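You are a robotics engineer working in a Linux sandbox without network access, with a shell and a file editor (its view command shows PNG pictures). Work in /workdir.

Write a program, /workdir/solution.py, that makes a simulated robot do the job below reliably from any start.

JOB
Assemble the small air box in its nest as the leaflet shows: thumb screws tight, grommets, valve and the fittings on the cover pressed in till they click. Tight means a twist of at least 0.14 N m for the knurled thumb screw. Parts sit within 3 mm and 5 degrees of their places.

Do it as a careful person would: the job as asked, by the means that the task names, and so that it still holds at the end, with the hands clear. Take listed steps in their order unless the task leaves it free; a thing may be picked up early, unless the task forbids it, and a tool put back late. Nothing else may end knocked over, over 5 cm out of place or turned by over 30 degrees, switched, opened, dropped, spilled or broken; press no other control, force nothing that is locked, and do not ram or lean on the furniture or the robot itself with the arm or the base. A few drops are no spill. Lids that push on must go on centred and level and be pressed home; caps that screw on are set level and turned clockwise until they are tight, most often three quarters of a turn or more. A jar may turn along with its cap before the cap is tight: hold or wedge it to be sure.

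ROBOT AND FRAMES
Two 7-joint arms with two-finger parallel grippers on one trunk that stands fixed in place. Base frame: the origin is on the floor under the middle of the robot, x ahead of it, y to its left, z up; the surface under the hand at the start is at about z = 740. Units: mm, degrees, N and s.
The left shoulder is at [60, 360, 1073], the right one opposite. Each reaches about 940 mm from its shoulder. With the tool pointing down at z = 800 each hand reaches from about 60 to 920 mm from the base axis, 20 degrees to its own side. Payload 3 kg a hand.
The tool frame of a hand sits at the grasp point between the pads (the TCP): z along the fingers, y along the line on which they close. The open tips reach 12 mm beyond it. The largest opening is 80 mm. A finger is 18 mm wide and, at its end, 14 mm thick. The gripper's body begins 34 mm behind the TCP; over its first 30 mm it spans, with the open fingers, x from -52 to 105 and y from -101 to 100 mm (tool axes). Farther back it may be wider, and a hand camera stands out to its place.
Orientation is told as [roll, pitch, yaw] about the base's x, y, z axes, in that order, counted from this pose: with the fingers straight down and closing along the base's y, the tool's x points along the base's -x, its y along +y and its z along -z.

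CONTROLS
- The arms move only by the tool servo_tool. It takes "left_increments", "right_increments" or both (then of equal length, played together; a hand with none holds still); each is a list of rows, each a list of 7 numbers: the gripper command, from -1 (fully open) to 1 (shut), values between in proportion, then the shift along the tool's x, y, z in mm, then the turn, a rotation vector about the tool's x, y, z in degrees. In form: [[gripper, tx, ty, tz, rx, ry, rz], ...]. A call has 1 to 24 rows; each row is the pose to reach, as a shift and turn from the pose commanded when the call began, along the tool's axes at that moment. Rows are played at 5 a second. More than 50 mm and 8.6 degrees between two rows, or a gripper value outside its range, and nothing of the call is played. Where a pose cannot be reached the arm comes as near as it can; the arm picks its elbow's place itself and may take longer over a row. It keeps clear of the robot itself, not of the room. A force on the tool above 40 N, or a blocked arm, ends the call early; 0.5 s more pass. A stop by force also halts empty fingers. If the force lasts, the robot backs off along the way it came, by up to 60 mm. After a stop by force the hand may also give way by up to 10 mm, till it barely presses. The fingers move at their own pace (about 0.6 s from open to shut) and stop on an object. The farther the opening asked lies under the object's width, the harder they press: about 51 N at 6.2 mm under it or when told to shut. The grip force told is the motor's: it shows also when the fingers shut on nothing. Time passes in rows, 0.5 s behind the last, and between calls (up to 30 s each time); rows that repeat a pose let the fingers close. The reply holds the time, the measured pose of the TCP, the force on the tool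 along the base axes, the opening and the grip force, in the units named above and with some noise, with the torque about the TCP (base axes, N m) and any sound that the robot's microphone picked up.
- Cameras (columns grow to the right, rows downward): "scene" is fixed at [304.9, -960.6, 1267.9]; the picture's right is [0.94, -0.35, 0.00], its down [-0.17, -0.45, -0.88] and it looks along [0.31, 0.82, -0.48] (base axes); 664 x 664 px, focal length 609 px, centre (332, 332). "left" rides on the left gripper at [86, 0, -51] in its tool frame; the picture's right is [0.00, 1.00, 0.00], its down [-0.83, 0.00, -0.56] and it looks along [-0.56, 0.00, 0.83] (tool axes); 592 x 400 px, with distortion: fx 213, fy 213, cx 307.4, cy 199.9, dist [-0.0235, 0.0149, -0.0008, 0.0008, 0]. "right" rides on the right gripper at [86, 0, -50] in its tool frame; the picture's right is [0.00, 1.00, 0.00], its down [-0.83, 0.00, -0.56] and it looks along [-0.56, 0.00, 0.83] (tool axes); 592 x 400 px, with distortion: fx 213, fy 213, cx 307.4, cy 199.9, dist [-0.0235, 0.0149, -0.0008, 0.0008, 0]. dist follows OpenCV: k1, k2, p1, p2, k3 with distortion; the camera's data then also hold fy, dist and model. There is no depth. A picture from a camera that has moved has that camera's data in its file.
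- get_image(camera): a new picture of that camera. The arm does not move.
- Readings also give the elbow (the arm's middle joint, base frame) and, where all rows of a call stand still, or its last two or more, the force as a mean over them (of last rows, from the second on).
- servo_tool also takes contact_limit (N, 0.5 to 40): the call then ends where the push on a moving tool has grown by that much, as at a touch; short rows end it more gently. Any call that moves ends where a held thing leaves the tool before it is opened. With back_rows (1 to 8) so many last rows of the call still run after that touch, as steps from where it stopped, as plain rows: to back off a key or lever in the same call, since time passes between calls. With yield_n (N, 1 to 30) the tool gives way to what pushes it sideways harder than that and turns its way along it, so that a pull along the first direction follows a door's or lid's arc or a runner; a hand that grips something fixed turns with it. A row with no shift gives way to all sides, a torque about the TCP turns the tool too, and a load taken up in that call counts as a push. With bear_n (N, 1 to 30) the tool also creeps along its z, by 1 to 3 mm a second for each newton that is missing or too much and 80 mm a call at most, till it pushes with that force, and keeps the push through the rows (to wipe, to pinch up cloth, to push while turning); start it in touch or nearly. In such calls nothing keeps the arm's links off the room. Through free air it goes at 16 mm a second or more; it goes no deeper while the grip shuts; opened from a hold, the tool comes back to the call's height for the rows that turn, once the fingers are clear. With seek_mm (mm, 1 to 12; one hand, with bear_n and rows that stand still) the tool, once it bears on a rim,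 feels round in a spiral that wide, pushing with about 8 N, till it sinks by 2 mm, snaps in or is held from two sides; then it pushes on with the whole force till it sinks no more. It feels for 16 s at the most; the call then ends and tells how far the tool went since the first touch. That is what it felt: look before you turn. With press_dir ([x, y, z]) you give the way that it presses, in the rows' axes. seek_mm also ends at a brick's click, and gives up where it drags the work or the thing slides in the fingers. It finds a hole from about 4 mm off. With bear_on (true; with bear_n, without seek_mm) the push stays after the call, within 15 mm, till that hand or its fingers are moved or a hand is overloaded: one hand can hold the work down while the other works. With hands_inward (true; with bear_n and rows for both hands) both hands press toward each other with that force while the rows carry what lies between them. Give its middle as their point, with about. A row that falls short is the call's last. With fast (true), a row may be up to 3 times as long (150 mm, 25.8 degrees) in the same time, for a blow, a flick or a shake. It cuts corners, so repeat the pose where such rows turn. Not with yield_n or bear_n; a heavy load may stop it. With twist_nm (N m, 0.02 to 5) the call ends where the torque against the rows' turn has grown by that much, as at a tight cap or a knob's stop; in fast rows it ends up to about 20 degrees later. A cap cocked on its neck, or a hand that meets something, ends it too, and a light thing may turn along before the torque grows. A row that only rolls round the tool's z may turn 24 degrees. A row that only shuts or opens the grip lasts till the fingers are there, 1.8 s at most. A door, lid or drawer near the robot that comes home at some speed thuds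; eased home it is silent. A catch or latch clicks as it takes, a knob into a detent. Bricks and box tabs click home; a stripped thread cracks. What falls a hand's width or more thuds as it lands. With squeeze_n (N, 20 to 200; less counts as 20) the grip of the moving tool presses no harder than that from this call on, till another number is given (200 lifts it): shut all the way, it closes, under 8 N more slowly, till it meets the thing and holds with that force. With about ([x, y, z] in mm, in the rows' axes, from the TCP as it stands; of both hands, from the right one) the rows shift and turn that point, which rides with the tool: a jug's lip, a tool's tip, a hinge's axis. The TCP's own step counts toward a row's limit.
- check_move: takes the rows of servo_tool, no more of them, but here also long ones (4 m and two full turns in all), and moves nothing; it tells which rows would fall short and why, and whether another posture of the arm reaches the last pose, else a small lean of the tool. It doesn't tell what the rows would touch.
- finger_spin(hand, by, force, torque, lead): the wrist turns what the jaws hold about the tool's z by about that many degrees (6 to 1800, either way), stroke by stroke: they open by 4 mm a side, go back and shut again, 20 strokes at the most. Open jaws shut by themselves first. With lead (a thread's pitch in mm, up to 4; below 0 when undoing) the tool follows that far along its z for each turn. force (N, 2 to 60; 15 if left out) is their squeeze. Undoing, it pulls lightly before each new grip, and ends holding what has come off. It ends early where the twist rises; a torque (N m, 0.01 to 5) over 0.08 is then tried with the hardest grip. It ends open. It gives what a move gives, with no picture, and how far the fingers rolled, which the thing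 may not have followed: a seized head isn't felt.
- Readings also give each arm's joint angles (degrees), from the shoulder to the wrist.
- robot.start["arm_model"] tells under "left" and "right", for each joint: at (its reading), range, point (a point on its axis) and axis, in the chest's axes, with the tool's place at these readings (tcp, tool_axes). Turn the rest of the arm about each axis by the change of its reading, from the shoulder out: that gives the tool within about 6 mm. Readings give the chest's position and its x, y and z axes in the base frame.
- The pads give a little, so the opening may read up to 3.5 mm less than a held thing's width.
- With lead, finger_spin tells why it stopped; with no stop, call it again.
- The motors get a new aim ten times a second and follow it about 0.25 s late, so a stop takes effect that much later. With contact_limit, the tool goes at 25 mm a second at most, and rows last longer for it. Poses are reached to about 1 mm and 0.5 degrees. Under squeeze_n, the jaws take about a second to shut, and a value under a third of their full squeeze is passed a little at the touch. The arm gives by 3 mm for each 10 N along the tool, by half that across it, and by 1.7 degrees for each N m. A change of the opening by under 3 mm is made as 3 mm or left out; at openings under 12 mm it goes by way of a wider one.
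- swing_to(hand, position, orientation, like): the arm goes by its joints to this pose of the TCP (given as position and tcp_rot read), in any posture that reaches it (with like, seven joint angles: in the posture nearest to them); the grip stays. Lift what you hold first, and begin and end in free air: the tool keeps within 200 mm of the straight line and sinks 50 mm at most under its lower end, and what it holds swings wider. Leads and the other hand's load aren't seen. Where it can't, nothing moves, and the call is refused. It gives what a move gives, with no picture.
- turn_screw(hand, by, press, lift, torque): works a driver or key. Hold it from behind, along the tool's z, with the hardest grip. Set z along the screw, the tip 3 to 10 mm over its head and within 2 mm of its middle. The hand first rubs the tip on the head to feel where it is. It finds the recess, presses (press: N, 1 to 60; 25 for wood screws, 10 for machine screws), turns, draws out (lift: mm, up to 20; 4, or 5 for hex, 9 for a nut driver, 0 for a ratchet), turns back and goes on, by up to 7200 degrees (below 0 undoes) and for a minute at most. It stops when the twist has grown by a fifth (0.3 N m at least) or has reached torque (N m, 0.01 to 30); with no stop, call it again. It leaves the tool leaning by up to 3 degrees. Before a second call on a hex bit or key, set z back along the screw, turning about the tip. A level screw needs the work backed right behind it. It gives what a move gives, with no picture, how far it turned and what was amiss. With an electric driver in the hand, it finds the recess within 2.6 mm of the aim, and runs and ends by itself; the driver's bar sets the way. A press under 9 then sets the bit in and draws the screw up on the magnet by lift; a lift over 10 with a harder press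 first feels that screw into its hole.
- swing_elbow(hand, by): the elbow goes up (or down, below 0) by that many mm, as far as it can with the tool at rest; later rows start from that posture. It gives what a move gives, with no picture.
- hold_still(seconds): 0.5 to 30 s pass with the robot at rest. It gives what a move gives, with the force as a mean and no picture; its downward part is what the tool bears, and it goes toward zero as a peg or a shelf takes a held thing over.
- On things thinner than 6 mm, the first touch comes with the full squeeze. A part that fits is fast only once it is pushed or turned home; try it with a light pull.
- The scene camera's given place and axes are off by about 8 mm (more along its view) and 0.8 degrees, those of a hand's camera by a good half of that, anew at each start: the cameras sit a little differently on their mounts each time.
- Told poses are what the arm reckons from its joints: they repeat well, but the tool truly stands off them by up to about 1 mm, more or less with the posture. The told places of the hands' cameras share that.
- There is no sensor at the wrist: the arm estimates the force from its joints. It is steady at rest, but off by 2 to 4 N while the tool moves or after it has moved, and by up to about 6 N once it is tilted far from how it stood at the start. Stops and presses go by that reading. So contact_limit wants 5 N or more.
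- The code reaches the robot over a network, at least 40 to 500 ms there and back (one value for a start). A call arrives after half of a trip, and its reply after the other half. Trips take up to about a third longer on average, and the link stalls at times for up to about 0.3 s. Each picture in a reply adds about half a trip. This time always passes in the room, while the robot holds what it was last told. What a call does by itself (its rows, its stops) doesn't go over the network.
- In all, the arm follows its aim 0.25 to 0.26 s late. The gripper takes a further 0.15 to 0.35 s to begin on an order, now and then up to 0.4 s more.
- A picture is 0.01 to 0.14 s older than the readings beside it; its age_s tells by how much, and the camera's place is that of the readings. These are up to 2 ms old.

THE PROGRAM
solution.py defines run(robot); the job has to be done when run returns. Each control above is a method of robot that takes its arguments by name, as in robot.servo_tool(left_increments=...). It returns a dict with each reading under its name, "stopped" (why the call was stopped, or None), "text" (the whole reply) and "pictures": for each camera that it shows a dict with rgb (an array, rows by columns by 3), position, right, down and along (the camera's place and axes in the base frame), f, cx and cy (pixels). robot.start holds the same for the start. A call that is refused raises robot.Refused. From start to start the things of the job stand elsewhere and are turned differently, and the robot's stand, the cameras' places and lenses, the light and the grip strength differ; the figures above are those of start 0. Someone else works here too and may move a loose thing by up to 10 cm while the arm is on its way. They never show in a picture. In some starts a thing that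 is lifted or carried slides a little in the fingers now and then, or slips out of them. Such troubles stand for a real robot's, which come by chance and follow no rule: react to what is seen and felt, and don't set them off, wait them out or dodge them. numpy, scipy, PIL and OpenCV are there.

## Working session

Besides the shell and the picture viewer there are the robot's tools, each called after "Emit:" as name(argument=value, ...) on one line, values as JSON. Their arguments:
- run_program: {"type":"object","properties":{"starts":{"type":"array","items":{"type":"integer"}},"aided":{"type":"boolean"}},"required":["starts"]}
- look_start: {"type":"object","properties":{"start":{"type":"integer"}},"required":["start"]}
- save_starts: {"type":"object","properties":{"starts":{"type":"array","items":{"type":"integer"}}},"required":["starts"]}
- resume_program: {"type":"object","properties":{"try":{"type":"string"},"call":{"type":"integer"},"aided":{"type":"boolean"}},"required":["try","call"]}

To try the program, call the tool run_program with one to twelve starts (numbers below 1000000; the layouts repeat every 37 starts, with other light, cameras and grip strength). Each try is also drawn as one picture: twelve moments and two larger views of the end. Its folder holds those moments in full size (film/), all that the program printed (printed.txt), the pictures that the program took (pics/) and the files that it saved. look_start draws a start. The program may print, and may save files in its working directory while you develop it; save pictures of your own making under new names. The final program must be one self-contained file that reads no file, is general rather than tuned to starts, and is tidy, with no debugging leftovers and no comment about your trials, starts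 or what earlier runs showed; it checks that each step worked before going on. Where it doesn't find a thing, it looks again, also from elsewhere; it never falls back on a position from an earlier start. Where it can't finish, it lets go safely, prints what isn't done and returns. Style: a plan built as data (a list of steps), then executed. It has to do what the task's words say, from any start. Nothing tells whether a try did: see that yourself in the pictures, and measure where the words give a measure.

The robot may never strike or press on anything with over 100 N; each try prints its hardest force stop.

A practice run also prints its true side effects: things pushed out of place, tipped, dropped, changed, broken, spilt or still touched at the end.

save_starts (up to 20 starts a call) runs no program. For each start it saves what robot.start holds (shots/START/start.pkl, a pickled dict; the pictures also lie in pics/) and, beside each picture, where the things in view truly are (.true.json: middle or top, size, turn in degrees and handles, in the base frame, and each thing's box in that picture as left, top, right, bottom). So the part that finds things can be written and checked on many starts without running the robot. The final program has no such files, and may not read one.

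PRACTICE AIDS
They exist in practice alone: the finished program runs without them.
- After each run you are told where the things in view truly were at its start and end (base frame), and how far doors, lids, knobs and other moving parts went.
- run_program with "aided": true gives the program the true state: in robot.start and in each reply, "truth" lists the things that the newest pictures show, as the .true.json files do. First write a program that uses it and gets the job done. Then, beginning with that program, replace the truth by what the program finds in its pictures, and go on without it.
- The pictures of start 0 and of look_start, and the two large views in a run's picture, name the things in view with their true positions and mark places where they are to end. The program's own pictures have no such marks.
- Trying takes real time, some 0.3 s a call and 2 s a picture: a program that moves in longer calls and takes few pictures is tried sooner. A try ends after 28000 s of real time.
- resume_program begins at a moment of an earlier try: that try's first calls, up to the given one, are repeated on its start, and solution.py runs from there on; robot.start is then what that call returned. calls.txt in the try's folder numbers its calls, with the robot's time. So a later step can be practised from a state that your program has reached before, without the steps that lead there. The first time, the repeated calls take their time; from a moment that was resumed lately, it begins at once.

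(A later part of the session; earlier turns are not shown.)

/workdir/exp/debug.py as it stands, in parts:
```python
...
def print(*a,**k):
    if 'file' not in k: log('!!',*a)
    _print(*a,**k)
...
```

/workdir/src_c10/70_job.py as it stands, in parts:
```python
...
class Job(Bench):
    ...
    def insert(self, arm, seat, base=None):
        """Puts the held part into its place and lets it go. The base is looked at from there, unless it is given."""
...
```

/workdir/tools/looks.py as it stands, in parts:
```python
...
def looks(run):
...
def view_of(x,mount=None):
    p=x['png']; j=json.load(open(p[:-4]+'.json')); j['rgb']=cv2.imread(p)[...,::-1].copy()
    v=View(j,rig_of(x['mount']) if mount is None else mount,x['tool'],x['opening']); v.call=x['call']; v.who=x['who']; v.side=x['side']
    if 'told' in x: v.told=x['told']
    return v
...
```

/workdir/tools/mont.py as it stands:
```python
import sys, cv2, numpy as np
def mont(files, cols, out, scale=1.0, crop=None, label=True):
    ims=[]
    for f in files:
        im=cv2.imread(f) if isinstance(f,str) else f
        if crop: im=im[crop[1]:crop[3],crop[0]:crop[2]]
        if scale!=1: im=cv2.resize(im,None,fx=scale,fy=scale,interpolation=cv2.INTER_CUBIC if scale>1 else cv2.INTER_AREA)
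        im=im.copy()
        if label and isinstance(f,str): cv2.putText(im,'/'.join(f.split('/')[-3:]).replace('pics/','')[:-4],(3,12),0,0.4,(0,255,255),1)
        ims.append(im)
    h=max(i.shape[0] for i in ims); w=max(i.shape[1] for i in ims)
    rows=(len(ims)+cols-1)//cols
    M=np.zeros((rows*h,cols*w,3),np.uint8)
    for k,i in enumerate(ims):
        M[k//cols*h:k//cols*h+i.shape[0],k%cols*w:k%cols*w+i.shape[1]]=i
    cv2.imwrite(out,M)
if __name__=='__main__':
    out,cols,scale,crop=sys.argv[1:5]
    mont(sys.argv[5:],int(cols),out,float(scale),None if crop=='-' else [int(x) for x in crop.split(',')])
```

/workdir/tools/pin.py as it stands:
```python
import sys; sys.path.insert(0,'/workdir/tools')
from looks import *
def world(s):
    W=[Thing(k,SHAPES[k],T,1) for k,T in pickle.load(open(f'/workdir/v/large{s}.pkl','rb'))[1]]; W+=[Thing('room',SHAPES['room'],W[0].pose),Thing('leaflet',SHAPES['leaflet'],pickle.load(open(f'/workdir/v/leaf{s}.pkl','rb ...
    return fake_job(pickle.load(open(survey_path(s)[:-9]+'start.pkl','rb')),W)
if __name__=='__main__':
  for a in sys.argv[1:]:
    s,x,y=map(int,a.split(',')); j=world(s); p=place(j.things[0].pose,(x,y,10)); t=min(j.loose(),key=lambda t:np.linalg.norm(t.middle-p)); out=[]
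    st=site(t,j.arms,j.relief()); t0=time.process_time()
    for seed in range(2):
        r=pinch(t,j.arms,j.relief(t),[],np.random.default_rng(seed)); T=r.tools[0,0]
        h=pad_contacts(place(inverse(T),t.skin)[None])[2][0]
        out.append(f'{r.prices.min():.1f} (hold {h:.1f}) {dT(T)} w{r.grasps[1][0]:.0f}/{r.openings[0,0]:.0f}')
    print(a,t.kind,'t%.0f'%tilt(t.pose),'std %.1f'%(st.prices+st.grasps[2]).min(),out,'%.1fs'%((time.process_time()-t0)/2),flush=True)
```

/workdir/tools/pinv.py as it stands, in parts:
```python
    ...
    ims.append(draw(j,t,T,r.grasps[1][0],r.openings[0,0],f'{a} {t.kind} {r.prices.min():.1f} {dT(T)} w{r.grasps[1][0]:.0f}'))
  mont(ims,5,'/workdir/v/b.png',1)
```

```bash
cd /workdir && cat src/20_shape.py src/30_view.py
```

```text
# -------------------------------------------------------------------- shapes

class Piece:
    """A convex body between two polygons. It hides and blocks if solid, and shows edges if drawn."""

    def __init__(self, low, high, at=(0, 0), T=np.eye(4), solid=True, drawn=True, hole=False, colour=None):
        self.low, self.high = place(T, low + (*at, 0)), place(T, high + (*at, 0))
        self.solid, self.drawn, self.hole, self.colour = solid and not hole, drawn, hole, colour
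        self.up = T[:3, 2]
        self.sides = unit(np.cross(np.roll(self.low, -1, 0) - self.low, self.high - self.low))
        self.normals = np.vstack([self.sides, self.up, -self.up])
        self.offsets = np.sum(self.normals * np.vstack([self.low, self.high[0], self.low[0]]), 1)

    def depth(self, points):
        return np.min(self.offsets - points @ self.normals.T, axis=1)

    def wire(self):
        """The corners, and points along the long edges."""
        edges = self.edges(30)
        return np.vstack([self.low, self.high, edges[edges[:, -1] > 20, :3]])

    def edges(self, step):
        """Rows of point, tangent, the two faces' normals and the length that each stands for."""
        up = np.broadcast_to(self.up, self.low.shape)
        sets = [(self.high, np.roll(self.high, -1, 0), up, up if self.hole else self.sides)]
        if not self.hole:
            sets += [(self.low, np.roll(self.low, -1, 0), -up, self.sides),
                     (self.low, self.high, np.roll(self.sides, 1, 0), self.sides)]
        a, b, n1, n2 = map(np.vstack, zip(*sets))
        length = np.linalg.norm(b - a, axis=1)
        count = np.maximum(1, (length / step + 0.43).astype(int))
        i = np.repeat(np.arange(len(a)), count)
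        t = np.concatenate([(np.arange(n) + 0.5) / n for n in count])[:, None]
        return np.c_[a[i] + (b - a)[i] * t, unit(b - a)[i], n1[i], n2[i], (length / count)[i]]

    def surface(self, step):
        """Rows of point and normal, spread over the faces."""
        def spread(a, b, count):
            return a + (b - a) * np.linspace(0, 1, count)[:, None, None]

        def count(a, b):
            return int(np.linalg.norm(a - b, axis=-1).max() / step) + 2

        rows = []
        for i, normal in enumerate(self.sides):
            a, b = np.array([self.low[i], self.high[i]]), np.array([self.low[i - len(self.low) + 1],
                                                                     self.high[i - len(self.low) + 1]])
            rims = spread(a, b, count(a, b))[:-1]
            rows.append((spread(rims[:, 0], rims[:, 1], count(*a)), normal))
        rims = np.vstack([wall[[0, -1]].transpose(1, 0, 2) for wall, _ in rows])
        for rim, normal in ((rims[:, 0], -self.up), (rims[:, 1], self.up)):
            rows.append((spread(rim, rim.mean(0), count(rim, rim.mean(0))), normal))
        rows = np.vstack([np.c_[p.reshape(-1, 3), np.tile(n, (p.size // 3, 1))] for p, n in rows])
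        cells = np.c_[np.round(rows[:, :3] / (0.8 * step)), np.round(rows[:, 3:] @ self.up)]
        return rows[np.sort(np.unique(cells, axis=0, return_index=True)[1])]


def rod(z0, z1, d0, d1=None, sides=24, **options):
    """A cylinder or cone, by its heights and diameters."""
    a = (np.arange(sides) + 0.5) * 2 * np.pi / sides
    ring = np.c_[np.cos(a), np.sin(a), 0 * a] / (1 + np.cos(np.pi / sides))
    return Piece(ring * d0 + z0 * Z, ring * (d1 or d0) + z1 * Z, **options)


def slab(z0, z1, lx, ly, corner=0.0, taper=0.0, **options):
    """A block, by its heights and sides; its corners may be round and its top smaller."""
    def outline(less, z):
        points = []
        for k, sign in enumerate(((1, 1), (-1, 1), (-1, -1), (1, -1))):
            for a in np.radians(90 * k + np.linspace(0, 90, 5 if corner else 1)):
                middle = np.multiply(sign, (lx / 2 - corner - less, ly / 2 - corner - less))
                points.append((middle[0] + corner * np.cos(a), middle[1] + corner * np.sin(a), z))
        return np.array(points)
    return Piece(outline(0, z0), outline(taper, z1), **options)


def bore(z, d, deep=30, **options):
    return rod(z - deep, z, d, hole=True, **options)


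def window(z, lx, ly, corner=0.0, deep=1, **options):
    return slab(z - deep, z, lx, ly, corner, hole=True, **options)


def lathe(*steps):
    """Rods stacked along z; each step is (height of its top, diameter[, top diameter])."""
    return [rod(z0, *step) for z0, step in zip([0] + [s[0] for s in steps], steps)]


ALONG_X = frame(R=turn(Y, 90))          # lays a piece's z along x; its "at" is then (-z, y)


class Shape:
    """A rigid thing: samples of its edges and its surface, and the planes that bound it."""

    def __init__(self, pieces, step=2.0):
        self.solids, self.holes = [p for p in pieces if p.solid], [p for p in pieces if p.hole]
        self.normals = np.vstack([p.normals for p in self.solids])
        self.offsets = np.concatenate([p.offsets for p in self.solids])
        self.firsts = np.cumsum([0] + [len(p.offsets) for p in self.solids[:-1]])
        drawn = [(p, p.edges(step)) for p in pieces if p.drawn]
        rows = np.vstack([e for _, e in drawn])
        holes = np.concatenate([[p.hole] * len(e) for p, e in drawn])
        keep = self.depth(rows[:, :3] + 0.2 * unit(rows[:, 6:9] + rows[:, 9:12])) < 0
        for a, b in ((6, 9), (9, 6)):       # where pieces join flush there is no edge
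            keep &= holes | (self.depth(rows[:, :3] + 0.4 * rows[:, a:a + 3] - 0.1 * rows[:, b:b + 3]) < 0) \
                | (np.sum(rows[:, 6:9] * rows[:, 9:12], 1) > 0.8)
        self.points, self.tangents, self.face1, self.face2, self.lengths = np.split(rows[keep], [3, 6, 9, 12], 1)
        self.lengths = self.lengths[:, 0]
        self.sharp = holes[keep] | (np.sum(self.face1 * self.face2, 1) < 0.8)
        faces = [(p, p.surface(max(step, 2.5))) for p in self.solids]
        rows = np.vstack([s for _, s in faces])
        outer = self.depth(rows[:, :3] + 0.3 * rows[:, 3:]) < 0
        self.skin, self.skin_normals = rows[outer, :3], rows[outer, 3:]
        self.skin_colours = np.array([p.colour or "" for p, s in faces for _ in s])[outer]
        self.middle = (self.skin.min(0) + self.skin.max(0)) / 2
        self.radius = np.linalg.norm(self.skin - self.middle, axis=1).max()

    def depth(self, points):
        """How far points lie inside the shape (below 0: outside)."""
        return np.max([p.depth(points) for p in self.solids], axis=0)

    def blocks(self, points, deeper):
        """Which points lie that deep in the shape, and not in one of its holes."""
        inside = self.depth(points) > deeper
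        for hole in self.holes:
            inside[inside] = hole.depth(points[inside]) < -deeper
        return inside

    def hides(self, points, eye, slack=0.3):
        """Which points the shape hides from the eye (both in the shape's frame)."""
        if not len(points):
            return np.zeros(0, bool)
        normals, room = self.normals.astype("f4"), (self.offsets - slack - self.normals @ eye).astype("f4")
        closing = (points - eye).astype("f4") @ normals.T
        t = room / np.where(np.abs(closing) < 1e-6, np.float32(1e-6), closing)
        enter = np.maximum.reduceat(np.where(closing <= -1e-6, t, np.float32(0)), self.firsts, axis=1)
        leave = np.minimum.reduceat(np.where(closing > -1e-6, t, np.float32(1)), self.firsts, axis=1)
        return np.any(enter < leave, axis=1)

    def outline(self, eye):
        """The edge samples that the eye sees, and which of them are on the silhouette."""
        sight = eye - self.points
        front1, front2 = np.sum(self.face1 * sight, 1) > 0, np.sum(self.face2 * sight, 1) > 0
        i = np.flatnonzero((front1 != front2) | (self.sharp & front1))
        i = i[~self.hides(self.points[i], eye)]
        return i, (front1 != front2)[i]


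# ------------------------------------------------------------------ pictures

def sample(image, uv, how=cv2.INTER_LINEAR):
    """The image's values at pixel positions (0 outside it)."""
    at = np.asarray(uv, "f4").reshape(-1, 2)
    padded = np.pad(at, ((0, -len(at) % 256 or 256), (0, 0))).reshape(-1, 256, 2)
    values = cv2.remap(image, padded, None, how).reshape(-1, *image.shape[2:])
    return values[:len(at)].reshape(uv.shape[:-1] + image.shape[2:])


class Rig:
    """The corrections to an arm's told places: of its camera on the tool, and of the tool in the room."""

    def __init__(self):
        self.mount, self.offset = np.eye(4), np.zeros(3)


class View:
    """A picture from a hand's camera, with the told pose of the tool."""

    def __init__(self, picture, rig, tool, opening):
        self.rgb, self.rig, self.tool, self.opening = picture["rgb"], rig, tool, opening
        u, _, vt = np.linalg.svd(np.array([picture[k] for k in ("right", "down", "along")], float).T)
        self.camera = frame(CAMERA, tool[:3, :3].T @ u @ vt)
        self.f = np.array([picture["f"], picture.get("fy", picture["f"])], float)
        self.centre = np.array([picture["cx"], picture["cy"]], float)
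        self.dist = np.array(picture.get("dist", [0] * 5), float)
        self._edges = self._free = self._colours = None

    @property
    def pose(self):
        pose = self.tool @ self.camera @ self.rig.mount
        pose[:3, 3] += self.rig.offset
        return pose

    @property
    def eye(self):
        return self.pose[:3, 3]

    def from_tool(self, squash=1.0):
        """The same view in the frame of the camera's hand, whose jaws may squash things to a share of their width."""
        view = copy.copy(self)
        view.tool = frame(-self.rig.offset, np.diag([1, squash, 1]))
        return view

    def project(self, points):
        pose = self.pose
        q = (points - pose[:3, 3]) @ pose[:3, :3]
        z = np.maximum(q[..., 2], 1e-3)
        x, y = np.clip(q[..., 0] / z, -2.5, 2.5), np.clip(q[..., 1] / z, -2.5, 2.5)
        k1, k2, p1, p2, k3 = self.dist
        r2 = x * x + y * y
        radial = 1 + r2 * (k1 + r2 * (k2 + r2 * k3))
        return np.stack([x * radial + 2 * p1 * x * y + p2 * (r2 + 2 * x * x),
                         y * radial + p1 * (r2 + 2 * y * y) + 2 * p2 * x * y], -1) * self.f + self.centre

    @property
    def free(self):
        """Where the picture is not covered by the camera's own hand."""
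        if self._free is None:
            covered = np.ones(self.rgb.shape[:2], "u1")
            covered[1:352, 1:-1] = 0
            for box in finger_boxes(self.opening):
                corners = self.from_tool().project(np.array(list(itertools.product(*box.T))))
                cv2.fillConvexPoly(covered, cv2.convexHull(np.round(corners).astype("i4")), 1)
            self._free = 1 - cv2.dilate(covered, np.ones((5, 5), "u1"))
        return self._free

    def shows(self, points):
        return sample(self.free, self.project(points), cv2.INTER_NEAREST) > 0

    def edges(self, uv=None):
        """The relative contrast at pixels, as a vector at twice the gradient's angle."""
        if self._edges is None:
            image = cv2.GaussianBlur(self.rgb.astype("f4"), (0, 0), 0.6)
            gx, gy = (cv2.Scharr(image, -1, *d, scale=1 / 32) for d in ((1, 0), (0, 1)))
            doubled = np.dstack([(gx * gx - gy * gy).mean(2), (2 * gx * gy).mean(2)])
            level = cv2.blur(image.mean(2), (5, 5)) + 60
            doubled /= (np.sqrt(np.hypot(doubled[..., 0], doubled[..., 1]) + 1e-6) * level)[..., None]
            self._edges = (doubled * 1e4).astype("i2")
        return (self._edges if uv is None else sample(self._edges, uv)) * np.float32(1e-4)

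    def colours(self, uv=None):
        """The colours at pixels, relative to the bare table in the same light."""
        if self._colours is None:
            image = cv2.GaussianBlur(self.rgb.astype("f4"), (0, 0), 0.7)
            grey = image[:260:4, ::4].reshape(-1, 3)
            grey = grey[grey.min(1) >= min(0.72, np.percentile(grey.min(1) / (grey.max(1) + 1), 90)) * grey.max(1)]
            image /= np.median(grey[grey.sum(1) >= np.percentile(grey.sum(1), 60)], 0) + 1
            light = cv2.morphologyEx(cv2.blur(image.max(2), (5, 5)), cv2.MORPH_CLOSE, np.ones((51, 51), "u1"))
            self._colours = (160 * image / cv2.blur(light, (15, 15)).clip(0.65, 1.2)[..., None]).clip(0, 255).astype("u1")
        return (self._colours if uv is None else sample(self._colours, uv)) / np.float32(160)


FAINT = 0.02        # the relative contrast at which an edge counts half


@dataclass(eq=False)
class Thing:
    kind: str
    shape: Shape
    pose: np.ndarray
    score: float = 0.0

    @property
    def middle(self):
        return place(self.pose, self.shape.middle)

    @property
    def skin(self):
        return place(self.pose, self.shape.skin)

    def at(self, pose):
        return Thing(self.kind, self.shape, pose, self.score)

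    def hides(self, points, eye):
        back = inverse(self.pose)
        sight, middle = unit(points - eye), self.middle - eye
        near = np.flatnonzero((np.linalg.norm(np.cross(sight, middle), axis=1) < self.shape.radius)
                              & (np.linalg.norm(points - eye, axis=1) > np.linalg.norm(middle) - self.shape.radius))
        hidden = np.zeros(len(points), bool)
        hidden[near] = self.shape.hides(place(back, points[near]), place(back, eye))
        return hidden


def seen_edges(thing, view, others=()):
    """The thing's edge samples that a view should show, and the weight of each."""
    i, silhouette = thing.shape.outline(place(inverse(thing.pose), view.eye))
    points = place(thing.pose, thing.shape.points[i])
    keep = view.shows(points)
    for other in others:
        keep[keep] = ~other.hides(points[keep], view.eye)
    return i[keep], (thing.shape.lengths[i] * np.where(silhouette, 1.0, 0.6))[keep]


def edge_pixels(thing, view, i):
    """Edge samples as points, pixels, normals in the picture and pixels per mm along those normals."""
    points = place(thing.pose, thing.shape.points[i])
    uv = view.project(points)
    slopes = np.stack([view.project(points + 0.1 * axis) - uv for axis in (X, Y, Z)], -1) * 10
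    along = unit(np.einsum("nij,nj->ni", slopes, thing.shape.tangents[i] @ thing.pose[:3, :3].T))
    normals = np.c_[-along[:, 1], along[:, 0]]
    return points, uv, normals, np.einsum("ni,nij->nj", normals, slopes)


def doubled(normals):
    return np.stack([normals[..., 0] ** 2 - normals[..., 1] ** 2, 2 * normals[..., 0] * normals[..., 1]], -1)


def match_edges(thing, view, i, reach):
    """Looks for each edge sample across its line: its point, pixels per mm, offset in pixels and strength."""
    points, uv, normals, slopes = edge_pixels(thing, view, i)
    steps = np.arange(-np.ceil(reach) - 1, np.ceil(reach) + 2)
    contrast = np.sum(view.edges(uv[:, None] + normals[:, None] * steps[:, None])
                      * doubled(normals)[:, None], -1).clip(0)
    before, here, after = contrast[:, :-2], contrast[:, 1:-1], contrast[:, 2:]
    strength = np.where((here >= before) & (here > after), here ** 2 / (here ** 2 + FAINT ** 2), 0)
    offsets = steps[1:-1] + 0.5 * (after - before) / np.maximum(2 * here - before - after, 1e-6)
    best = np.argmax(strength * (0.3 + here) / (1 + (offsets / (0.6 * reach)) ** 2), axis=1)
    rows = np.arange(len(i))
    return points, slopes, offsets[rows, best].clip(-reach - 1, reach + 1), strength[rows, best]


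def robust_solve(J, offsets, weights, scale, prior, wish=0.0):
    """Least squares with outliers weighed down; prior is each unknown's stiffness toward its wish."""
    x = np.zeros(J.shape[1])
    for _ in range(3):
        w = weights / (1 + ((offsets - J @ x) / scale) ** 2) ** 2
        x = np.linalg.solve(J.T @ (J * w[:, None]) + np.diag(prior), J.T @ (w * offsets) + prior * wish)
    return x


def motion_rows(points, slopes, about):
    """Pixels per mm of shift and per degree of turn about a point."""
    return np.c_[slopes, np.radians(np.cross(points - about, slopes))]


def nudged(T, x, about):
    return shifted(twisted(T, turn(unit(x[3:]), np.linalg.norm(x[3:])), about), x[:3])


ANY_WAY = np.array([1, 1, 1, 0.1, 0.1, 0.1]) * 0.3      # stiffness against shifts and turns in a fit
LEVEL = np.array([0.3, 0.3, 0.3, 1e9, 1e9, 0.03])
RESTING = np.array([0.3, 0.3, 1e9, 1e9, 1e9, 0.03])
SLIDING = np.array([1, 1, 1e9, 1e9, 1e9, 1])
NEARLY = np.array([3, 3, 10, 1e9, 1e9, 3])
IN_JAWS = np.array([6, 3, 1.5, 1, 0.15, 1])             # in the tool frame


def fit(thing, views, others=(), reaches=(6, 4, 3, 2, 1.5), stiff=ANY_WAY, anchor=None):
    """The thing moved onto the edges in the views, and drawn toward the anchor's pose if there is one.
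    Its score is the share of its edges that are there."""
    thing = thing.at(thing.pose)
    others = [o for o in others if o is not thing]
    seen = looked_from = None
    for reach in reaches:
        if seen is None or gap(looked_from, thing.pose)[0] > 3 or gap(looked_from, thing.pose)[1] > 4:
            seen, looked_from = [(v, *seen_edges(thing, v, others)) for v in views], thing.pose
            seen = [s for s in seen if len(s[1]) > 5]
        if not seen:
            thing.score = 0.0
            return thing
        points, slopes, offsets, strength = map(np.concatenate,
                                                zip(*(match_edges(thing, v, i, reach) for v, i, _ in seen)))
        weights = np.concatenate([w for _, _, w in seen])
        J = motion_rows(points, slopes, thing.middle)
        wish = np.r_[anchor.middle - thing.middle, rotvec(anchor.pose[:3, :3] @ thing.pose[:3, :3].T)] if anchor else 0.0
        x = robust_solve(J, offsets, weights * strength, max(0.7 * reach, 1.0), stiff, wish)
        thing.pose = nudged(thing.pose, x, thing.middle)
    thing.score = np.sum(weights * strength * np.exp(-0.5 * ((offsets - J @ x) / 0.8) ** 2)) / (weights.sum() + 15)
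    return thing


def pad_edges():
    """Edges of the dark pads on the open fingers, in the tool frame."""
    lines = np.array([((9, 41.5, 9.4), (9, 47, 9.4)), ((9, 49.1, -4), (9, 49.1, 7)),
                      ((-9, 41.5, -5.2), (-9, 46.5, -5.2)), ((6, 48.2, -5.6), (-7, 48.2, -5.6))])
    a, b = np.concatenate([lines, lines * (1, -1, 1)]).transpose(1, 0, 2)
    points = a + (b - a) * np.linspace(0, 1, 5)[:, None, None]
    return Thing("pads", SimpleNamespace(points=points.reshape(-1, 3), tangents=np.tile(unit(b - a), (5, 1))), np.eye(4))


def calibrate(things, views, reaches=(18, 15, 12, 10, 8, 6, 5, 5, 4, 3, 2, 2, 1.5)):
    """Fits things that rest on the table as one, together with the rigs of the views, which also show the pads."""
    rigs, about, pads = list(dict.fromkeys(v.rig for v in views)), things[0].middle, pad_edges()
    prior = np.concatenate([RESTING] + [[15.0] * 3 + [300.0] * 3 + [150.0] * 3] * len(rigs))
    seen = [(t, v, *seen_edges(t, v, [o for o in things if o is not t])) for t in things for v in views]
    seen, on_pads = [s for s in seen if len(s[2]) > 20], []
    for rig in rigs:
        view = next(v for v in views if v.rig is rig).from_tool()
        view.rgb, view._edges = sum(v.rgb / np.float32(sum(w.rig is rig for w in views)) for v in views if v.rig is rig), None
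        on_pads.append((pads, view, np.arange(len(pads.shape.points)), 100))
    for reach in reaches:
        rows = []
        for thing, view, i, weights in seen + on_pads * (reach < 6):
            if thing is pads:
                view.tool = frame(-view.rig.offset)
            points, slopes, offsets, strength = match_edges(thing, view, i, reach)
            J, k = np.zeros((len(i), len(prior))), 6 + 9 * rigs.index(view.rig)
            J[:, k:k + 6] = -motion_rows(place(inverse(view.pose), points), slopes @ view.pose[:3, :3], 0)
            if thing is not pads:
                J[:, :6], J[:, k + 6:k + 9] = motion_rows(points, slopes, about), -slopes
            rows.append((J, offsets, weights * strength))
        wish = np.concatenate([np.zeros(6)] + [-np.r_[rig.mount[:3, 3], rotvec(rig.mount[:3, :3]), rig.offset] for rig in rigs])
        x = robust_solve(*map(np.concatenate, zip(*rows)), max(0.7 * reach, 1.0), prior, wish)
        for thing in things:
            thing.pose = nudged(thing.pose, x[:6], about)
        for rig, step in zip(rigs, x[6:].reshape(-1, 9)):
            rig.mount, rig.offset = rig.mount @ nudged(np.eye(4), step[:6], np.zeros(3)), rig.offset + step[6:]
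    for view in views:
        view._free = None
```

```bash
cd /workdir && for s in 113 115 117 119 121 122 123 124; do echo "== $s: $(tail -1 runs/042_start$s/log.txt | cut -c1-80)"; grep '!!' runs/042_start$s/log.txt | sed 's/^\[[0-9]* [0-9]*s\] !! //' | cut -c1-90 | sort | uniq -c | sort -rn | head -7; done; cat mk.sh; cat tools/looks.py | head -50
```

```text
== 113: [1172 1644s] !! FAILED at 13 t=1644 cpu=109 mem=333
      1 fit_part: the right arm stopped: right hand out of reach, approached as far as the arm can
      1 fit_part: no baffle is to be seen
      1 FAILED at 13 t=1644 cpu=109 mem=333
== 115: [2423 4246s] !! FAILED at 1 t=4246 cpu=317 mem=334
      5 fit_part: the grommet has moved
      3 press: the grommet does not sit as deep as it should
      3 fit_part: the jaws did not close on the grommet as planned
      2 fit_part: the grommet does not go in
      1 fit_part: the left arm stopped: stopped in row 10 (left hand): the held thing left the too
      1 fit_part: the grommet is not in the hand
      1 FAILED at 1 t=4246 cpu=317 mem=334
== 117: [1861 3057s] !! FAILED at 7 t=3057 cpu=132 mem=334
      1 press: the bush does not sit as deep as it should
      1 fit_part: the right arm stopped: stopped in row 4 (right hand): the held thing left the to
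      1 fit_part: the grommet has moved
      1 fit_part: the grommet does not go in
      1 fit_part: no bush is to be seen
      1 FAILED at 7 t=3057 cpu=132 mem=334
== 119: [712 1528s] !! FAILED at 14 t=1528 cpu=98 mem=330
     10 fit_part: the hand met something on its way to the valve
      1 FAILED at 14 t=1528 cpu=98 mem=330
== 121: [613 1012s] !! FAILED at 5 t=808 cpu=73 mem=329
      9 fit_part: the grommet has moved
      1 fit_part: the grommet is not where it was set down
      1 fit_part: the grommet does not go in
      1 FAILED at 5 t=808 cpu=73 mem=329
== 122: [2643 4890s] !! DONE t=4890 cpu=241 mem=345
      2 press: the grommet does not sit as deep as it should
      2 fit_part: the right arm stopped: stopped in row 4 (right hand): the held thing left the to
      1 tighten: a screw does not draw down
      1 press: the bush does not sit as deep as it should
      1 fit_part: the sensor is not where it was set down
      1 fit_part: the screw is not where it was set down
      1 fit_part: the right arm stopped: stopped in row 16 (right hand): the held thing left the t
== 123: [1906 3549s] !! FAILED at 28 t=3549 cpu=230 mem=326
     10 locate_base: the cover is not in its place
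      2 fit_part: the bush does not come to lie as needed
      1 press: the bush does not sit as deep as it should
      1 hands_clear: no way for the right hand
      1 fit_part: the right arm stopped: stopped in row 5 (right hand): the held thing left the to
      1 fit_part: the right arm stopped: stopped in row 4 (right hand): the held thing left the to
      1 fit_part: the right arm stopped: stopped in row 17 (right hand): the held thing left the t
== 124: [1124 1919s] !! FAILED at 31 t=1846 cpu=86 mem=327
     10 tighten: no way for the left hand
      1 hands_clear: no way for the left hand
      1 fit_part: the bush does not go in
      1 FAILED at 31 t=1846 cpu=86 mem=327
#!/bin/bash
# mk.sh [STOP [RUN STEP]] builds a logging solution.py; mk.sh final builds the plain one
cd /workdir
if [ "$1" = final ]; then cat src/[1-8]*.py > solution.py; else
cat src/[1-8]*.py exp/debug.py > solution.py; echo "STOP=${1:-99}" >> solution.py
if [ -n "$2" ]; then r=$2; echo "RESUME=('$r',$3)" >> solution.py; python3 -c "import pickle;print('$r call',pickle.load(open('runs/$r/state$3.pkl','rb'))['call'])"; else echo "RESUME=None" >> solution.py; fi; fi
python3 -c "import solution" && python3 -m pyflakes solution.py 2>/dev/null | head
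from dev import *
import json
def looks(run):
    d=sorted(glob.glob(f'/workdir/runs/{run}*'))[0]; out=[]
    with open(d+'/looks.pkl','rb') as f:
        while True:
            try: x=pickle.load(f)
            except EOFError: break
            x['dir']=d; out.append(x)
    P=sorted((p for p in glob.glob(d+'/pics/*.png') if re.search(r'/\d+_(left|right).png',p) and '/000_' not in p),key=lambda p:int(p.split('/')[-1].split('_')[0]))
    for x,p in zip(out,P[max(len(P)-len(out),0):] if len(P)>len(out)+1 else P): x['png']=p
    return out
def view_of(x,mount=None):
    p=x['png']; j=json.load(open(p[:-4]+'.json')); j['rgb']=cv2.imread(p)[...,::-1].copy()
    v=View(j,rig_of(x['mount']) if mount is None else mount,x['tool'],x['opening']); v.call=x['call']; v.who=x['who']; v.side=x['side']
    if 'told' in x: v.told=x['told']
    return v
def things_of(x): return [Thing(k,SHAPES[k],T.astype(float),1) for k,T in x['things']]
def held_of(x): return x['held'] and Thing(x['held'][0],SHAPES[x['held'][0]],shifted(x['tool'],rig_of(x['mount']).offset)@x['held'][1])
def dT(T):
    R=T[:3,:3]; l=angle(R[:,2],-Z); return f"{'u' if R[2,0]>0 else 'd'}{l:.0f}"+(f"r{abs(angle(R[:,1],Z)-90):.0f}" if abs(R[2,1])>.1 else '')+f"y{heading(T@frame(R=DOWN)):.0f}"
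def dway(r): return r and ' > '.join(f'{"LR"[m.arm]}{"*"*m.start.pinched} w{m.width:.0f}/{m.opening:.0f} {dT(m.take)}-{dT(m.give)} t{tilt(m.end.thing.pose):.0f}{"H"*bool(m.end.seat)} ({m.effort:.1f}/{m.price:.1f})' for m in r)
def fake_job(start,things):
    j=Job(SimpleNamespace(start=start),Counter(s[1].kind for s in PLAN if Job.fit_part in s)); j.things=things; return j
def job_at(run,call):
    x=[x for x in looks(run) if x['call']<=call][-1]; return fake_job(pickle.load(open(sorted(glob.glob(x['dir']+'/state*.pkl'))[0],'rb'))['start'],things_of(x))
def dsite(s):
    p=(s.prices+s.grasps[2]).min(0); out={}
    for k in np.argsort(p):
        if p[k]<np.inf: G=s.grasps[0][k]; out.setdefault((round(s.grasps[1][k]),round(np.degrees(np.arctan2(G[2,0],-G[2,2])))),round(p[k],1))
    return ' '.join(f'w{w}a{a}:{v}' for (w,a),v in sorted(out.items()))
```

```bash
cd /workdir && grep -n "STEP 5" runs/042_start121/log.txt | head -3; awk '/STEP 5 /{f=1} f' runs/042_start121/log.txt | cut -c1-170 | head -60; cat tools/dev.py | head -40
```

```text
119:[355 511s] STEP 5 fit_part grommet try 1 cpu 43
142:[413 640s] STEP 5 fit_part grommet try 2 cpu 52
179:[516 831s] STEP 5 fit_part grommet try 3 cpu 66
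[355 511s] STEP 5 fit_part grommet try 1 cpu 43
[358 516s]       swing_elbow
[359 518s]       swing_elbow
[363 525s]       swing_elbow
[369 542s]   measured grommet[817.5 330.5 748.9] t180 s0.45 local [-280.2  258.     8.9] moved 5.8 48 (was s0.42)
[370 542s]       swing_elbow
[379 556s]       swing_elbow
[381 563s]   measured grommet[817.4 330.6 748.7] t180 s0.45 local [-280.3  257.8    8.7] moved 5.8 48 (was s0.42)
[381 563s]   way L w13/27 u45y135-d29y180 t90 (2.9/5.1) > R w22/36 d30y-0-u60y-105 t0 (0.7/1.7)
[389 590s]     feel -0.4 z764.0 xy[0.  0.3] 
[390 590s]      stopped: stopped in row 1 (left hand): the held thing left the tool; the commanded pose is now the measured one
[391 593s]     grip True w8.9/13.0 gf8.2
[393 594s]     load [ 0.2 -0.7  3.8] [0.7 3.2 0.5] s0.46 w9.9 gf0.1
[393 594s]   set_down
[397 609s]     feel 0.3 z756.9 xy[-0.3 -0.2] 
[399 612s]   released at [ 150.2 -230.8    8.2] tilt 106.2
[401 613s]       swing_elbow
[404 621s]       swing_elbow
[409 631s]       swing_elbow
[410 633s]       swing_elbow
[412 638s]   measured grommet[319.6 -99.5 746. ] t106 s0.00 local [ 149.7 -239.9    6. ] moved 0.7 2 (was s0.46)
[412 638s]   REFUTED grommet[ 320.1 -100.   745.7] t106 s0.46
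[412 638s] !! fit_part: the grommet is not where it was set down
[413 640s] STEP 5 fit_part grommet try 2 cpu 52
[413 640s]   look over [ 260.  470. -250.   50.]
[418 644s]       swing_elbow
[419 646s]       swing_elbow
[432 668s]   stock(8 views): | missing ['grommet']
[432 668s]   look over [ 260.  530. -360.  -60.]
[449 697s]   measured cover[ 511.9 -325.3  769.1] t0 s0.58 local [375.5 -47.6  29.1] moved 0.4 0 (was s0.58)
[449 697s]   measured sensor[ 515.6 -159.8  749.1] t90 s0.39 local [210.  -43.9   9.1] moved 0.5 3 (was s0.43)
[449 697s]   stock(8 views): grommet[527.9 -57.5 785. ] t24 s0.51 | missing []
[453 707s]       swing_elbow
[458 720s]   measured grommet[528.6 -55.6 786.8] t21 s0.13 local [105.8 -31.   46.8] moved 2.7 12 (was s0.51)
[458 720s]   REFUTED grommet[527.9 -57.5 785. ] t24 s0.51
[458 720s]   look over [ 260.  530. -100.  200.]
[459 720s]       swing_elbow
[462 729s]       swing_elbow
[476 753s]       swing_elbow
[477 755s]       swing_elbow
[481 760s]   stock(8 views): | missing ['grommet']
[481 760s]   look over [ 450.  750. -360.  -60.]
[482 760s]       swing_elbow
[483 764s]       swing_elbow
[486 768s]       swing_elbow
[497 788s]       swing_elbow
[498 789s]       swing_elbow
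[501 792s]       swing_elbow
[503 796s]   measured cover[ 511.9 -325.2  769.2] t0 s0.62 local [375.4 -47.7  29.2] moved 0.5 0 (was s0.58)
[503 796s]   measured bung[ 727.9 -104.9  750.5] t0 s0.56 local [155.1 168.3  10.5] moved 0.2 0 (was s0.63)
[503 796s]   measured bush[ 579.9 -107.1  752.5] t0 s0.60 local [157.4  20.3  12.5] moved 0.3 0 (was s0.53)
[503 796s]   measured bush[ 543.3 -111.6  752.5] t0 s0.53 local [161.9 -16.3  12.5] moved 0.9 0 (was s0.50)
[503 796s]   measured baffle[ 696.8 -181.6  753. ] t0 s0.58 local [231.8 137.3  13. ] moved 0.4 0 (was s0.63)
[503 796s]   measured sensor[ 515.6 -159.7  749.1] t90 s0.46 local [210.  -44.    9.1] moved 0.5 0 (was s0.43)
[503 796s]   stock(8 views): grommet[526.6 -67.7 766. ] t0 s0.46 | missing []
[504 796s]       swing_elbow
[512 824s]   measured grommet[526.  -67.4 765.6] t0 s0.54 local [117.7 -33.6  25.6] moved 0.8 0 (was s0.46)
[512 824s]   way L w22/36 d0y-90-u0y-90 t0 (0.3/0.3)
[513 824s]       swing_elbow
[515 829s] !! fit_part: the grommet has moved
import sys,pickle,glob,time,re; sys.path.insert(0,'/workdir/tools')
from mont import mont
for _f in sorted(glob.glob('/workdir/'+__import__('os').environ.get('SRC','src')+'/[1-8]*.py')): exec(compile(open(_f).read(),_f,'exec'))
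np.set_printoptions(precision=2,suppress=True,linewidth=170)
def load_views(path,mounts=None):
    mounts=mounts or {'left':Rig(),'right':Rig()}; out=[]
    for d in pickle.load(open(path,'rb')):
        v=View(d,mounts[d['side']],frame(d['p'],d['Rt']),d['w']); v.tag=d['tag']; v.side=d['side']; v.raw=d; out.append(v)
    return out,mounts
def overlay(view,things,others=(),focus=None,size=300,pad=1.35,gain=1.0,s=None):
    t=focus or things[0]; uv=view.project(t.skin); uv=uv.clip([0,0],view.rgb.shape[1::-1]); c=(uv.min(0)+uv.max(0))/2; h=max(np.ptp(uv,axis=0).max()/2*pad,12)
    if s: c=np.array(view.rgb.shape[1::-1])/2; k=s; sz=(int(2*c[0]*s),int(2*c[1]*s))
    else: k=size/2/h; sz=(size,size)
    M=np.array([[k,0,sz[0]/2-k*c[0]],[0,k,sz[1]/2-k*c[1]]])
    im=cv2.warpAffine((255*(view.rgb[...,::-1]/255.)**(1/gain)).astype('u1'),M,sz,flags=cv2.INTER_CUBIC)
    for t in things:
        i,w=seen_edges(t,view,[o for o in list(others)+list(things) if o is not t])
        for p in view.project(place(t.pose,t.shape.points[i]))@M[:,:2].T+M[:,2]:
            cv2.circle(im,tuple(np.round(p*8).astype(int)),7,(255,0,255) if t.kind in('elbow',) else (0,255,0),-1,cv2.LINE_AA,3)
    return im
def near_views(t,views,k=8,dmax=260):
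    l=[(np.linalg.norm(v.eye-t.middle),n) for n,v in enumerate(views) if v.shows(t.skin[::7]).mean()>(0.8 if t.shape.radius<45 else 0.4)]
    return [views[n] for d,n in sorted(l)[:k] if d<dmax]
class D:
    def __init__(s,d): s.__dict__.update(d)
def refine(models,reaches=(4,3,3,2,2,1.5,1.5),mounts=(),pr=1.0,quiet=False):
    """models: list of (make,P,fixed,step,[(thing,views,stiff,others)]). Optimises dimensions, poses and (optionally) mounts."""
    from scipy.spatial import cKDTree
    for reach in reaches:
        prior=[]; blocks=[]
        for make,P,fixed,step,inst in models:
            keys=[k for k in P if k not in fixed]
            raw=lambda P:np.vstack([p.edges(step) for p in make(D(P)) if p.drawn])
            sh=Shape(make(D(P)),step); r0=raw(P); idx=cKDTree(r0[:,:12]).query(np.c_[sh.points,sh.tangents,sh.face1,sh.face2])[1]; dP=[]
            for k in keys:
                for e in (1e-5,-1e-5):
                    r=raw({**P,k:P[k]+e})
                    if len(r)==len(r0): break
                dP.append((r[idx,:3]-r0[idx,:3])/e if len(r)==len(r0) else 0*sh.points)
            dP=np.stack(dP,-1) if keys else np.zeros((len(idx),3,0))
```

```bash
cd /workdir && export OMP_NUM_THREADS=1 OPENBLAS_NUM_THREADS=1 && grep -h "load " runs/04[0-2]*/log.txt runs/03[2-9]*/log.txt | awk '{g=$NF; sub("gf","",g); if (g+0<3.5) print}' | cut -c1-120 | head -30; cat > /tmp/a.py <<'E'
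import sys; sys.path.insert(0,'/workdir/tools')
from looks import *
L=[x for x in looks('042_start121') if 385<=x['call']<=413]
ims=[]
for x in L:
    v=view_of(x); ims.append(cv2.putText(v.rgb[...,::-1].copy(),f"{x['call']} {x['who']}",(5,20),0,0.6,(0,0,255),2))
print([x['call'] for x in L])
ims=ims[:6]
cv2.imwrite('/workdir/v/b.png',np.vstack([np.hstack(ims[:3]),np.hstack((ims[3:]+ims)[:3])]))
E
python3 /tmp/a.py
```

```text
[393 594s]     load [ 0.2 -0.7  3.8] [0.7 3.2 0.5] s0.46 w9.9 gf0.1
[385, 393, 406, 408, 412]
```

View /workdir/v/b.png

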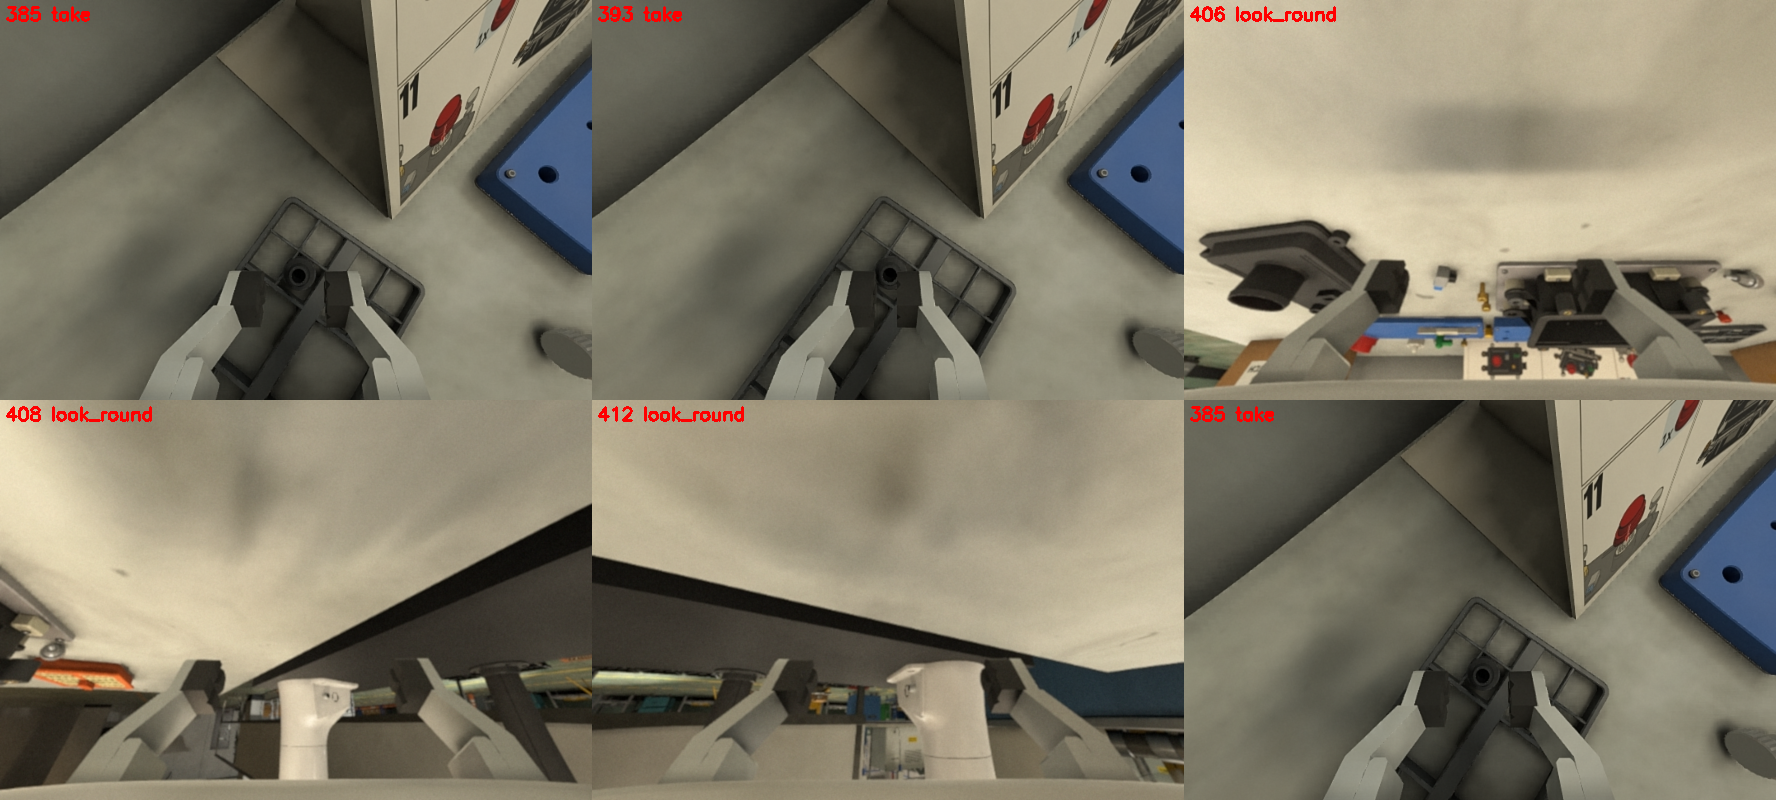

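```bash
cd /workdir && export OMP_NUM_THREADS=1 OPENBLAS_NUM_THREADS=1 && cat tools/plan.py; cat tools/all.sh; cat tools/small.py; ls /workdir; cat /tmp/small_old.txt | tail -45 | cut -c1-200
```

```text
from pin import *
for s in map(int,sys.argv[1:]):
    j=world(s); t0=time.process_time(); out=[]; H=j.things[0].pose
    j.search=lambda k:1/0
    for action,seat in PLAN[1:-1]:
        if action is not Job.fit_part: continue
        if not j.loose(seat.kind): out.append('none '+seat.kind); continue
        t,arm=j.choose(seat); tag=f'{seat.kind[:4]} {place(inverse(H),t.middle).round()} t{tilt(t.pose):.0f}: '; show=False
        for n in range(3):
            way=j.way(t,seat); tag+=str(dway(way))+' ;; '
            show|=not way or len(way)>2 or max(m.price for m in way)>6 or way[0].start.pinched
            if not way or not way[0].start.pinched: break
            t.pose=way[0].end.thing.pose
        if show: out.append(tag)
        t.pose=j.seated(seat).pose; j.fitted[seat]=t
    print(s,'%.0fs'%(time.process_time()-t0),' | '.join(out),flush=True)
export OMP_NUM_THREADS=1 OPENBLAS_NUM_THREADS=1; cd /workdir; (python3 $1 $(seq 0 2 36) > /tmp/o1 2>&1 &  python3 $1 $(seq 1 2 36) >/tmp/o2 2>&1; wait); cat /tmp/o1 /tmp/o2 | sort -n -s | tr -s ' '
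import sys,os; sys.path.insert(0,'/workdir/tools')
from dev import *
by=pickle.load(open('v/truth_all.pkl','rb')); TAG=os.environ.get('TAG','new')
KIND={'water baffle':'baffle','brass bush':'bush','flow straightener':'straightener','mounting grommet':'grommet','knurled thumb screw':'screw','drain valve':'valve','blanking bung':'bung','air temperature sensor':'sensor','breather elbow':'elbow'}
WANT={**{k:1 for k in SMALL},'grommet':3,'bush':3,'screw':4}
np.set_printoptions(precision=0)
for s in map(int,sys.argv[1:]):
    V,M,W=survey(s); W+=[Thing('room',SHAPES['room'],W[0].pose),find_leaflet(V,W[0].pose)]; t0=time.process_time()
    H=W[0].pose[:3,3]; F=find_small(WANT,V,W,(H[0]-290,H[0]+380,H[1]-590,H[1]+500)); out=[]
    for n,k in KIND.items():
        for s2,t in by[n]:
            if s2!=s: continue
            c=[f for f in F if f.kind==k]; f=min(c,key=lambda f:np.linalg.norm(f.middle-t['centre']),default=None)
            d=np.linalg.norm(f.middle-t['centre']) if f else 99
            if d>8: out.append(f"MISS {k}{t['centre']}t{t['tilt']}")
            elif d>4 or abs(tilt(f.pose)-t['tilt'])>12: out.append(f"off {k}{t['centre']} d{d:.0f} t{tilt(f.pose):.0f}/{t['tilt']} {f.score:.2f}")
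    for k in WANT:
        if sum(f.kind==k for f in F)<WANT[k]: out.append('short '+k)
    print(s,'%.0fs'%(time.process_time()-t0),'min %.2f mean %.3f'%(min(f.score for f in F),np.mean([f.score for f in F])),*[f'{f.kind}{place(inverse(W[0].pose),f.middle)}{f.score:.2f}' for f in F if f.score<.38],'|',' | '.join(out),flush=True)
    pickle.dump([(t.kind,t.pose,t.score) for t in F],open(f'v/small_{TAG}{s}.pkl','wb'))
exp
log.txt
mk.sh
pics
runs
shots
solution.py
src
src_c10
src_c4
src_c5
src_c6
src_c7
src_c9
start0
tools
v
0 11s min 0.41 mean 0.603 | 
1 12s min 0.46 mean 0.629 | 
2 6s min 0.45 mean 0.630 | 
3 12s min 0.51 mean 0.622 | 
4 13s min 0.42 mean 0.560 | 
5 11s min 0.44 mean 0.611 | 
6 16s min 0.41 mean 0.564 | 
7 14s min 0.31 mean 0.564 cap[400. 232. 15.]0.31 | 
8 13s min 0.42 mean 0.586 | 
9 22s min 0.30 mean 0.489 bush[-310. -71. 19.]0.31 bush[-323. -76. 19.]0.31 screw[-72. 190. 26.]0.35 screw[-208. -73. 28.]0.30 | MISS bush[787.0, 51.0, 746.0]t79 | MISS bush[702.0, -170.0, 755.0]t0 | 
10 11s min 0.34 mean 0.569 cap[428. 211. 26.]0.34 | off grommet[818.0, 331.0, 749.0] d6 t31/180 0.41
11 8s min 0.49 mean 0.659 | 
12 7s min 0.49 mean 0.623 | 
13 7s min 0.42 mean 0.594 | 
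14 7s min 0.45 mean 0.616 | 
15 7s min 0.52 mean 0.625 | 
16 10s min 0.37 mean 0.601 screw[160. 125. 14.]0.37 | 
17 7s min 0.48 mean 0.645 | 
18 16s min 0.40 mean 0.554 | 
19 13s min 0.38 mean 0.570 sensor[229. 356. 9.]0.38 | 
20 15s min 0.42 mean 0.569 | 
21 10s min 0.41 mean 0.603 | 
22 8s min 0.44 mean 0.619 | 
23 13s min 0.41 mean 0.585 | 
24 7s min 0.55 mean 0.652 | 
25 8s min 0.48 mean 0.614 | 
26 9s min 0.50 mean 0.600 | 
27 19s min 0.42 mean 0.546 | short sensor
28 9s min 0.39 mean 0.570 | off grommet[673.0, 199.0, 749.0] d2 t48/64 0.39
29 15s min 0.38 mean 0.559 screw[-70. 186. 28.]0.38 | off grommet[476.0, 136.0, 749.0] d5 t19/0 0.52 | off grommet[771.0, 252.0, 749.0] d5 t0/0 0.68 | off grommet[579.0, 113.0, 749.0] d4 t16/0 0.58 | 
30 8s min 0.50 mean 0.637 | 
31 15s min 0.31 mean 0.533 screw[-182. 182. 22.]0.31 | MISS screw[711.0, -125.0, 751.0]t90
32 8s min 0.43 mean 0.630 | 
33 9s min 0.49 mean 0.622 | 
34 12s min 0.37 mean 0.621 screw[153. 174. 18.]0.37 | off screw[785.0, -53.0, 754.0] d4 t75/71 0.37 | short cap
35 8s min 0.49 mean 0.627 | 
36 7s min 0.46 mean 0.615 | 
```

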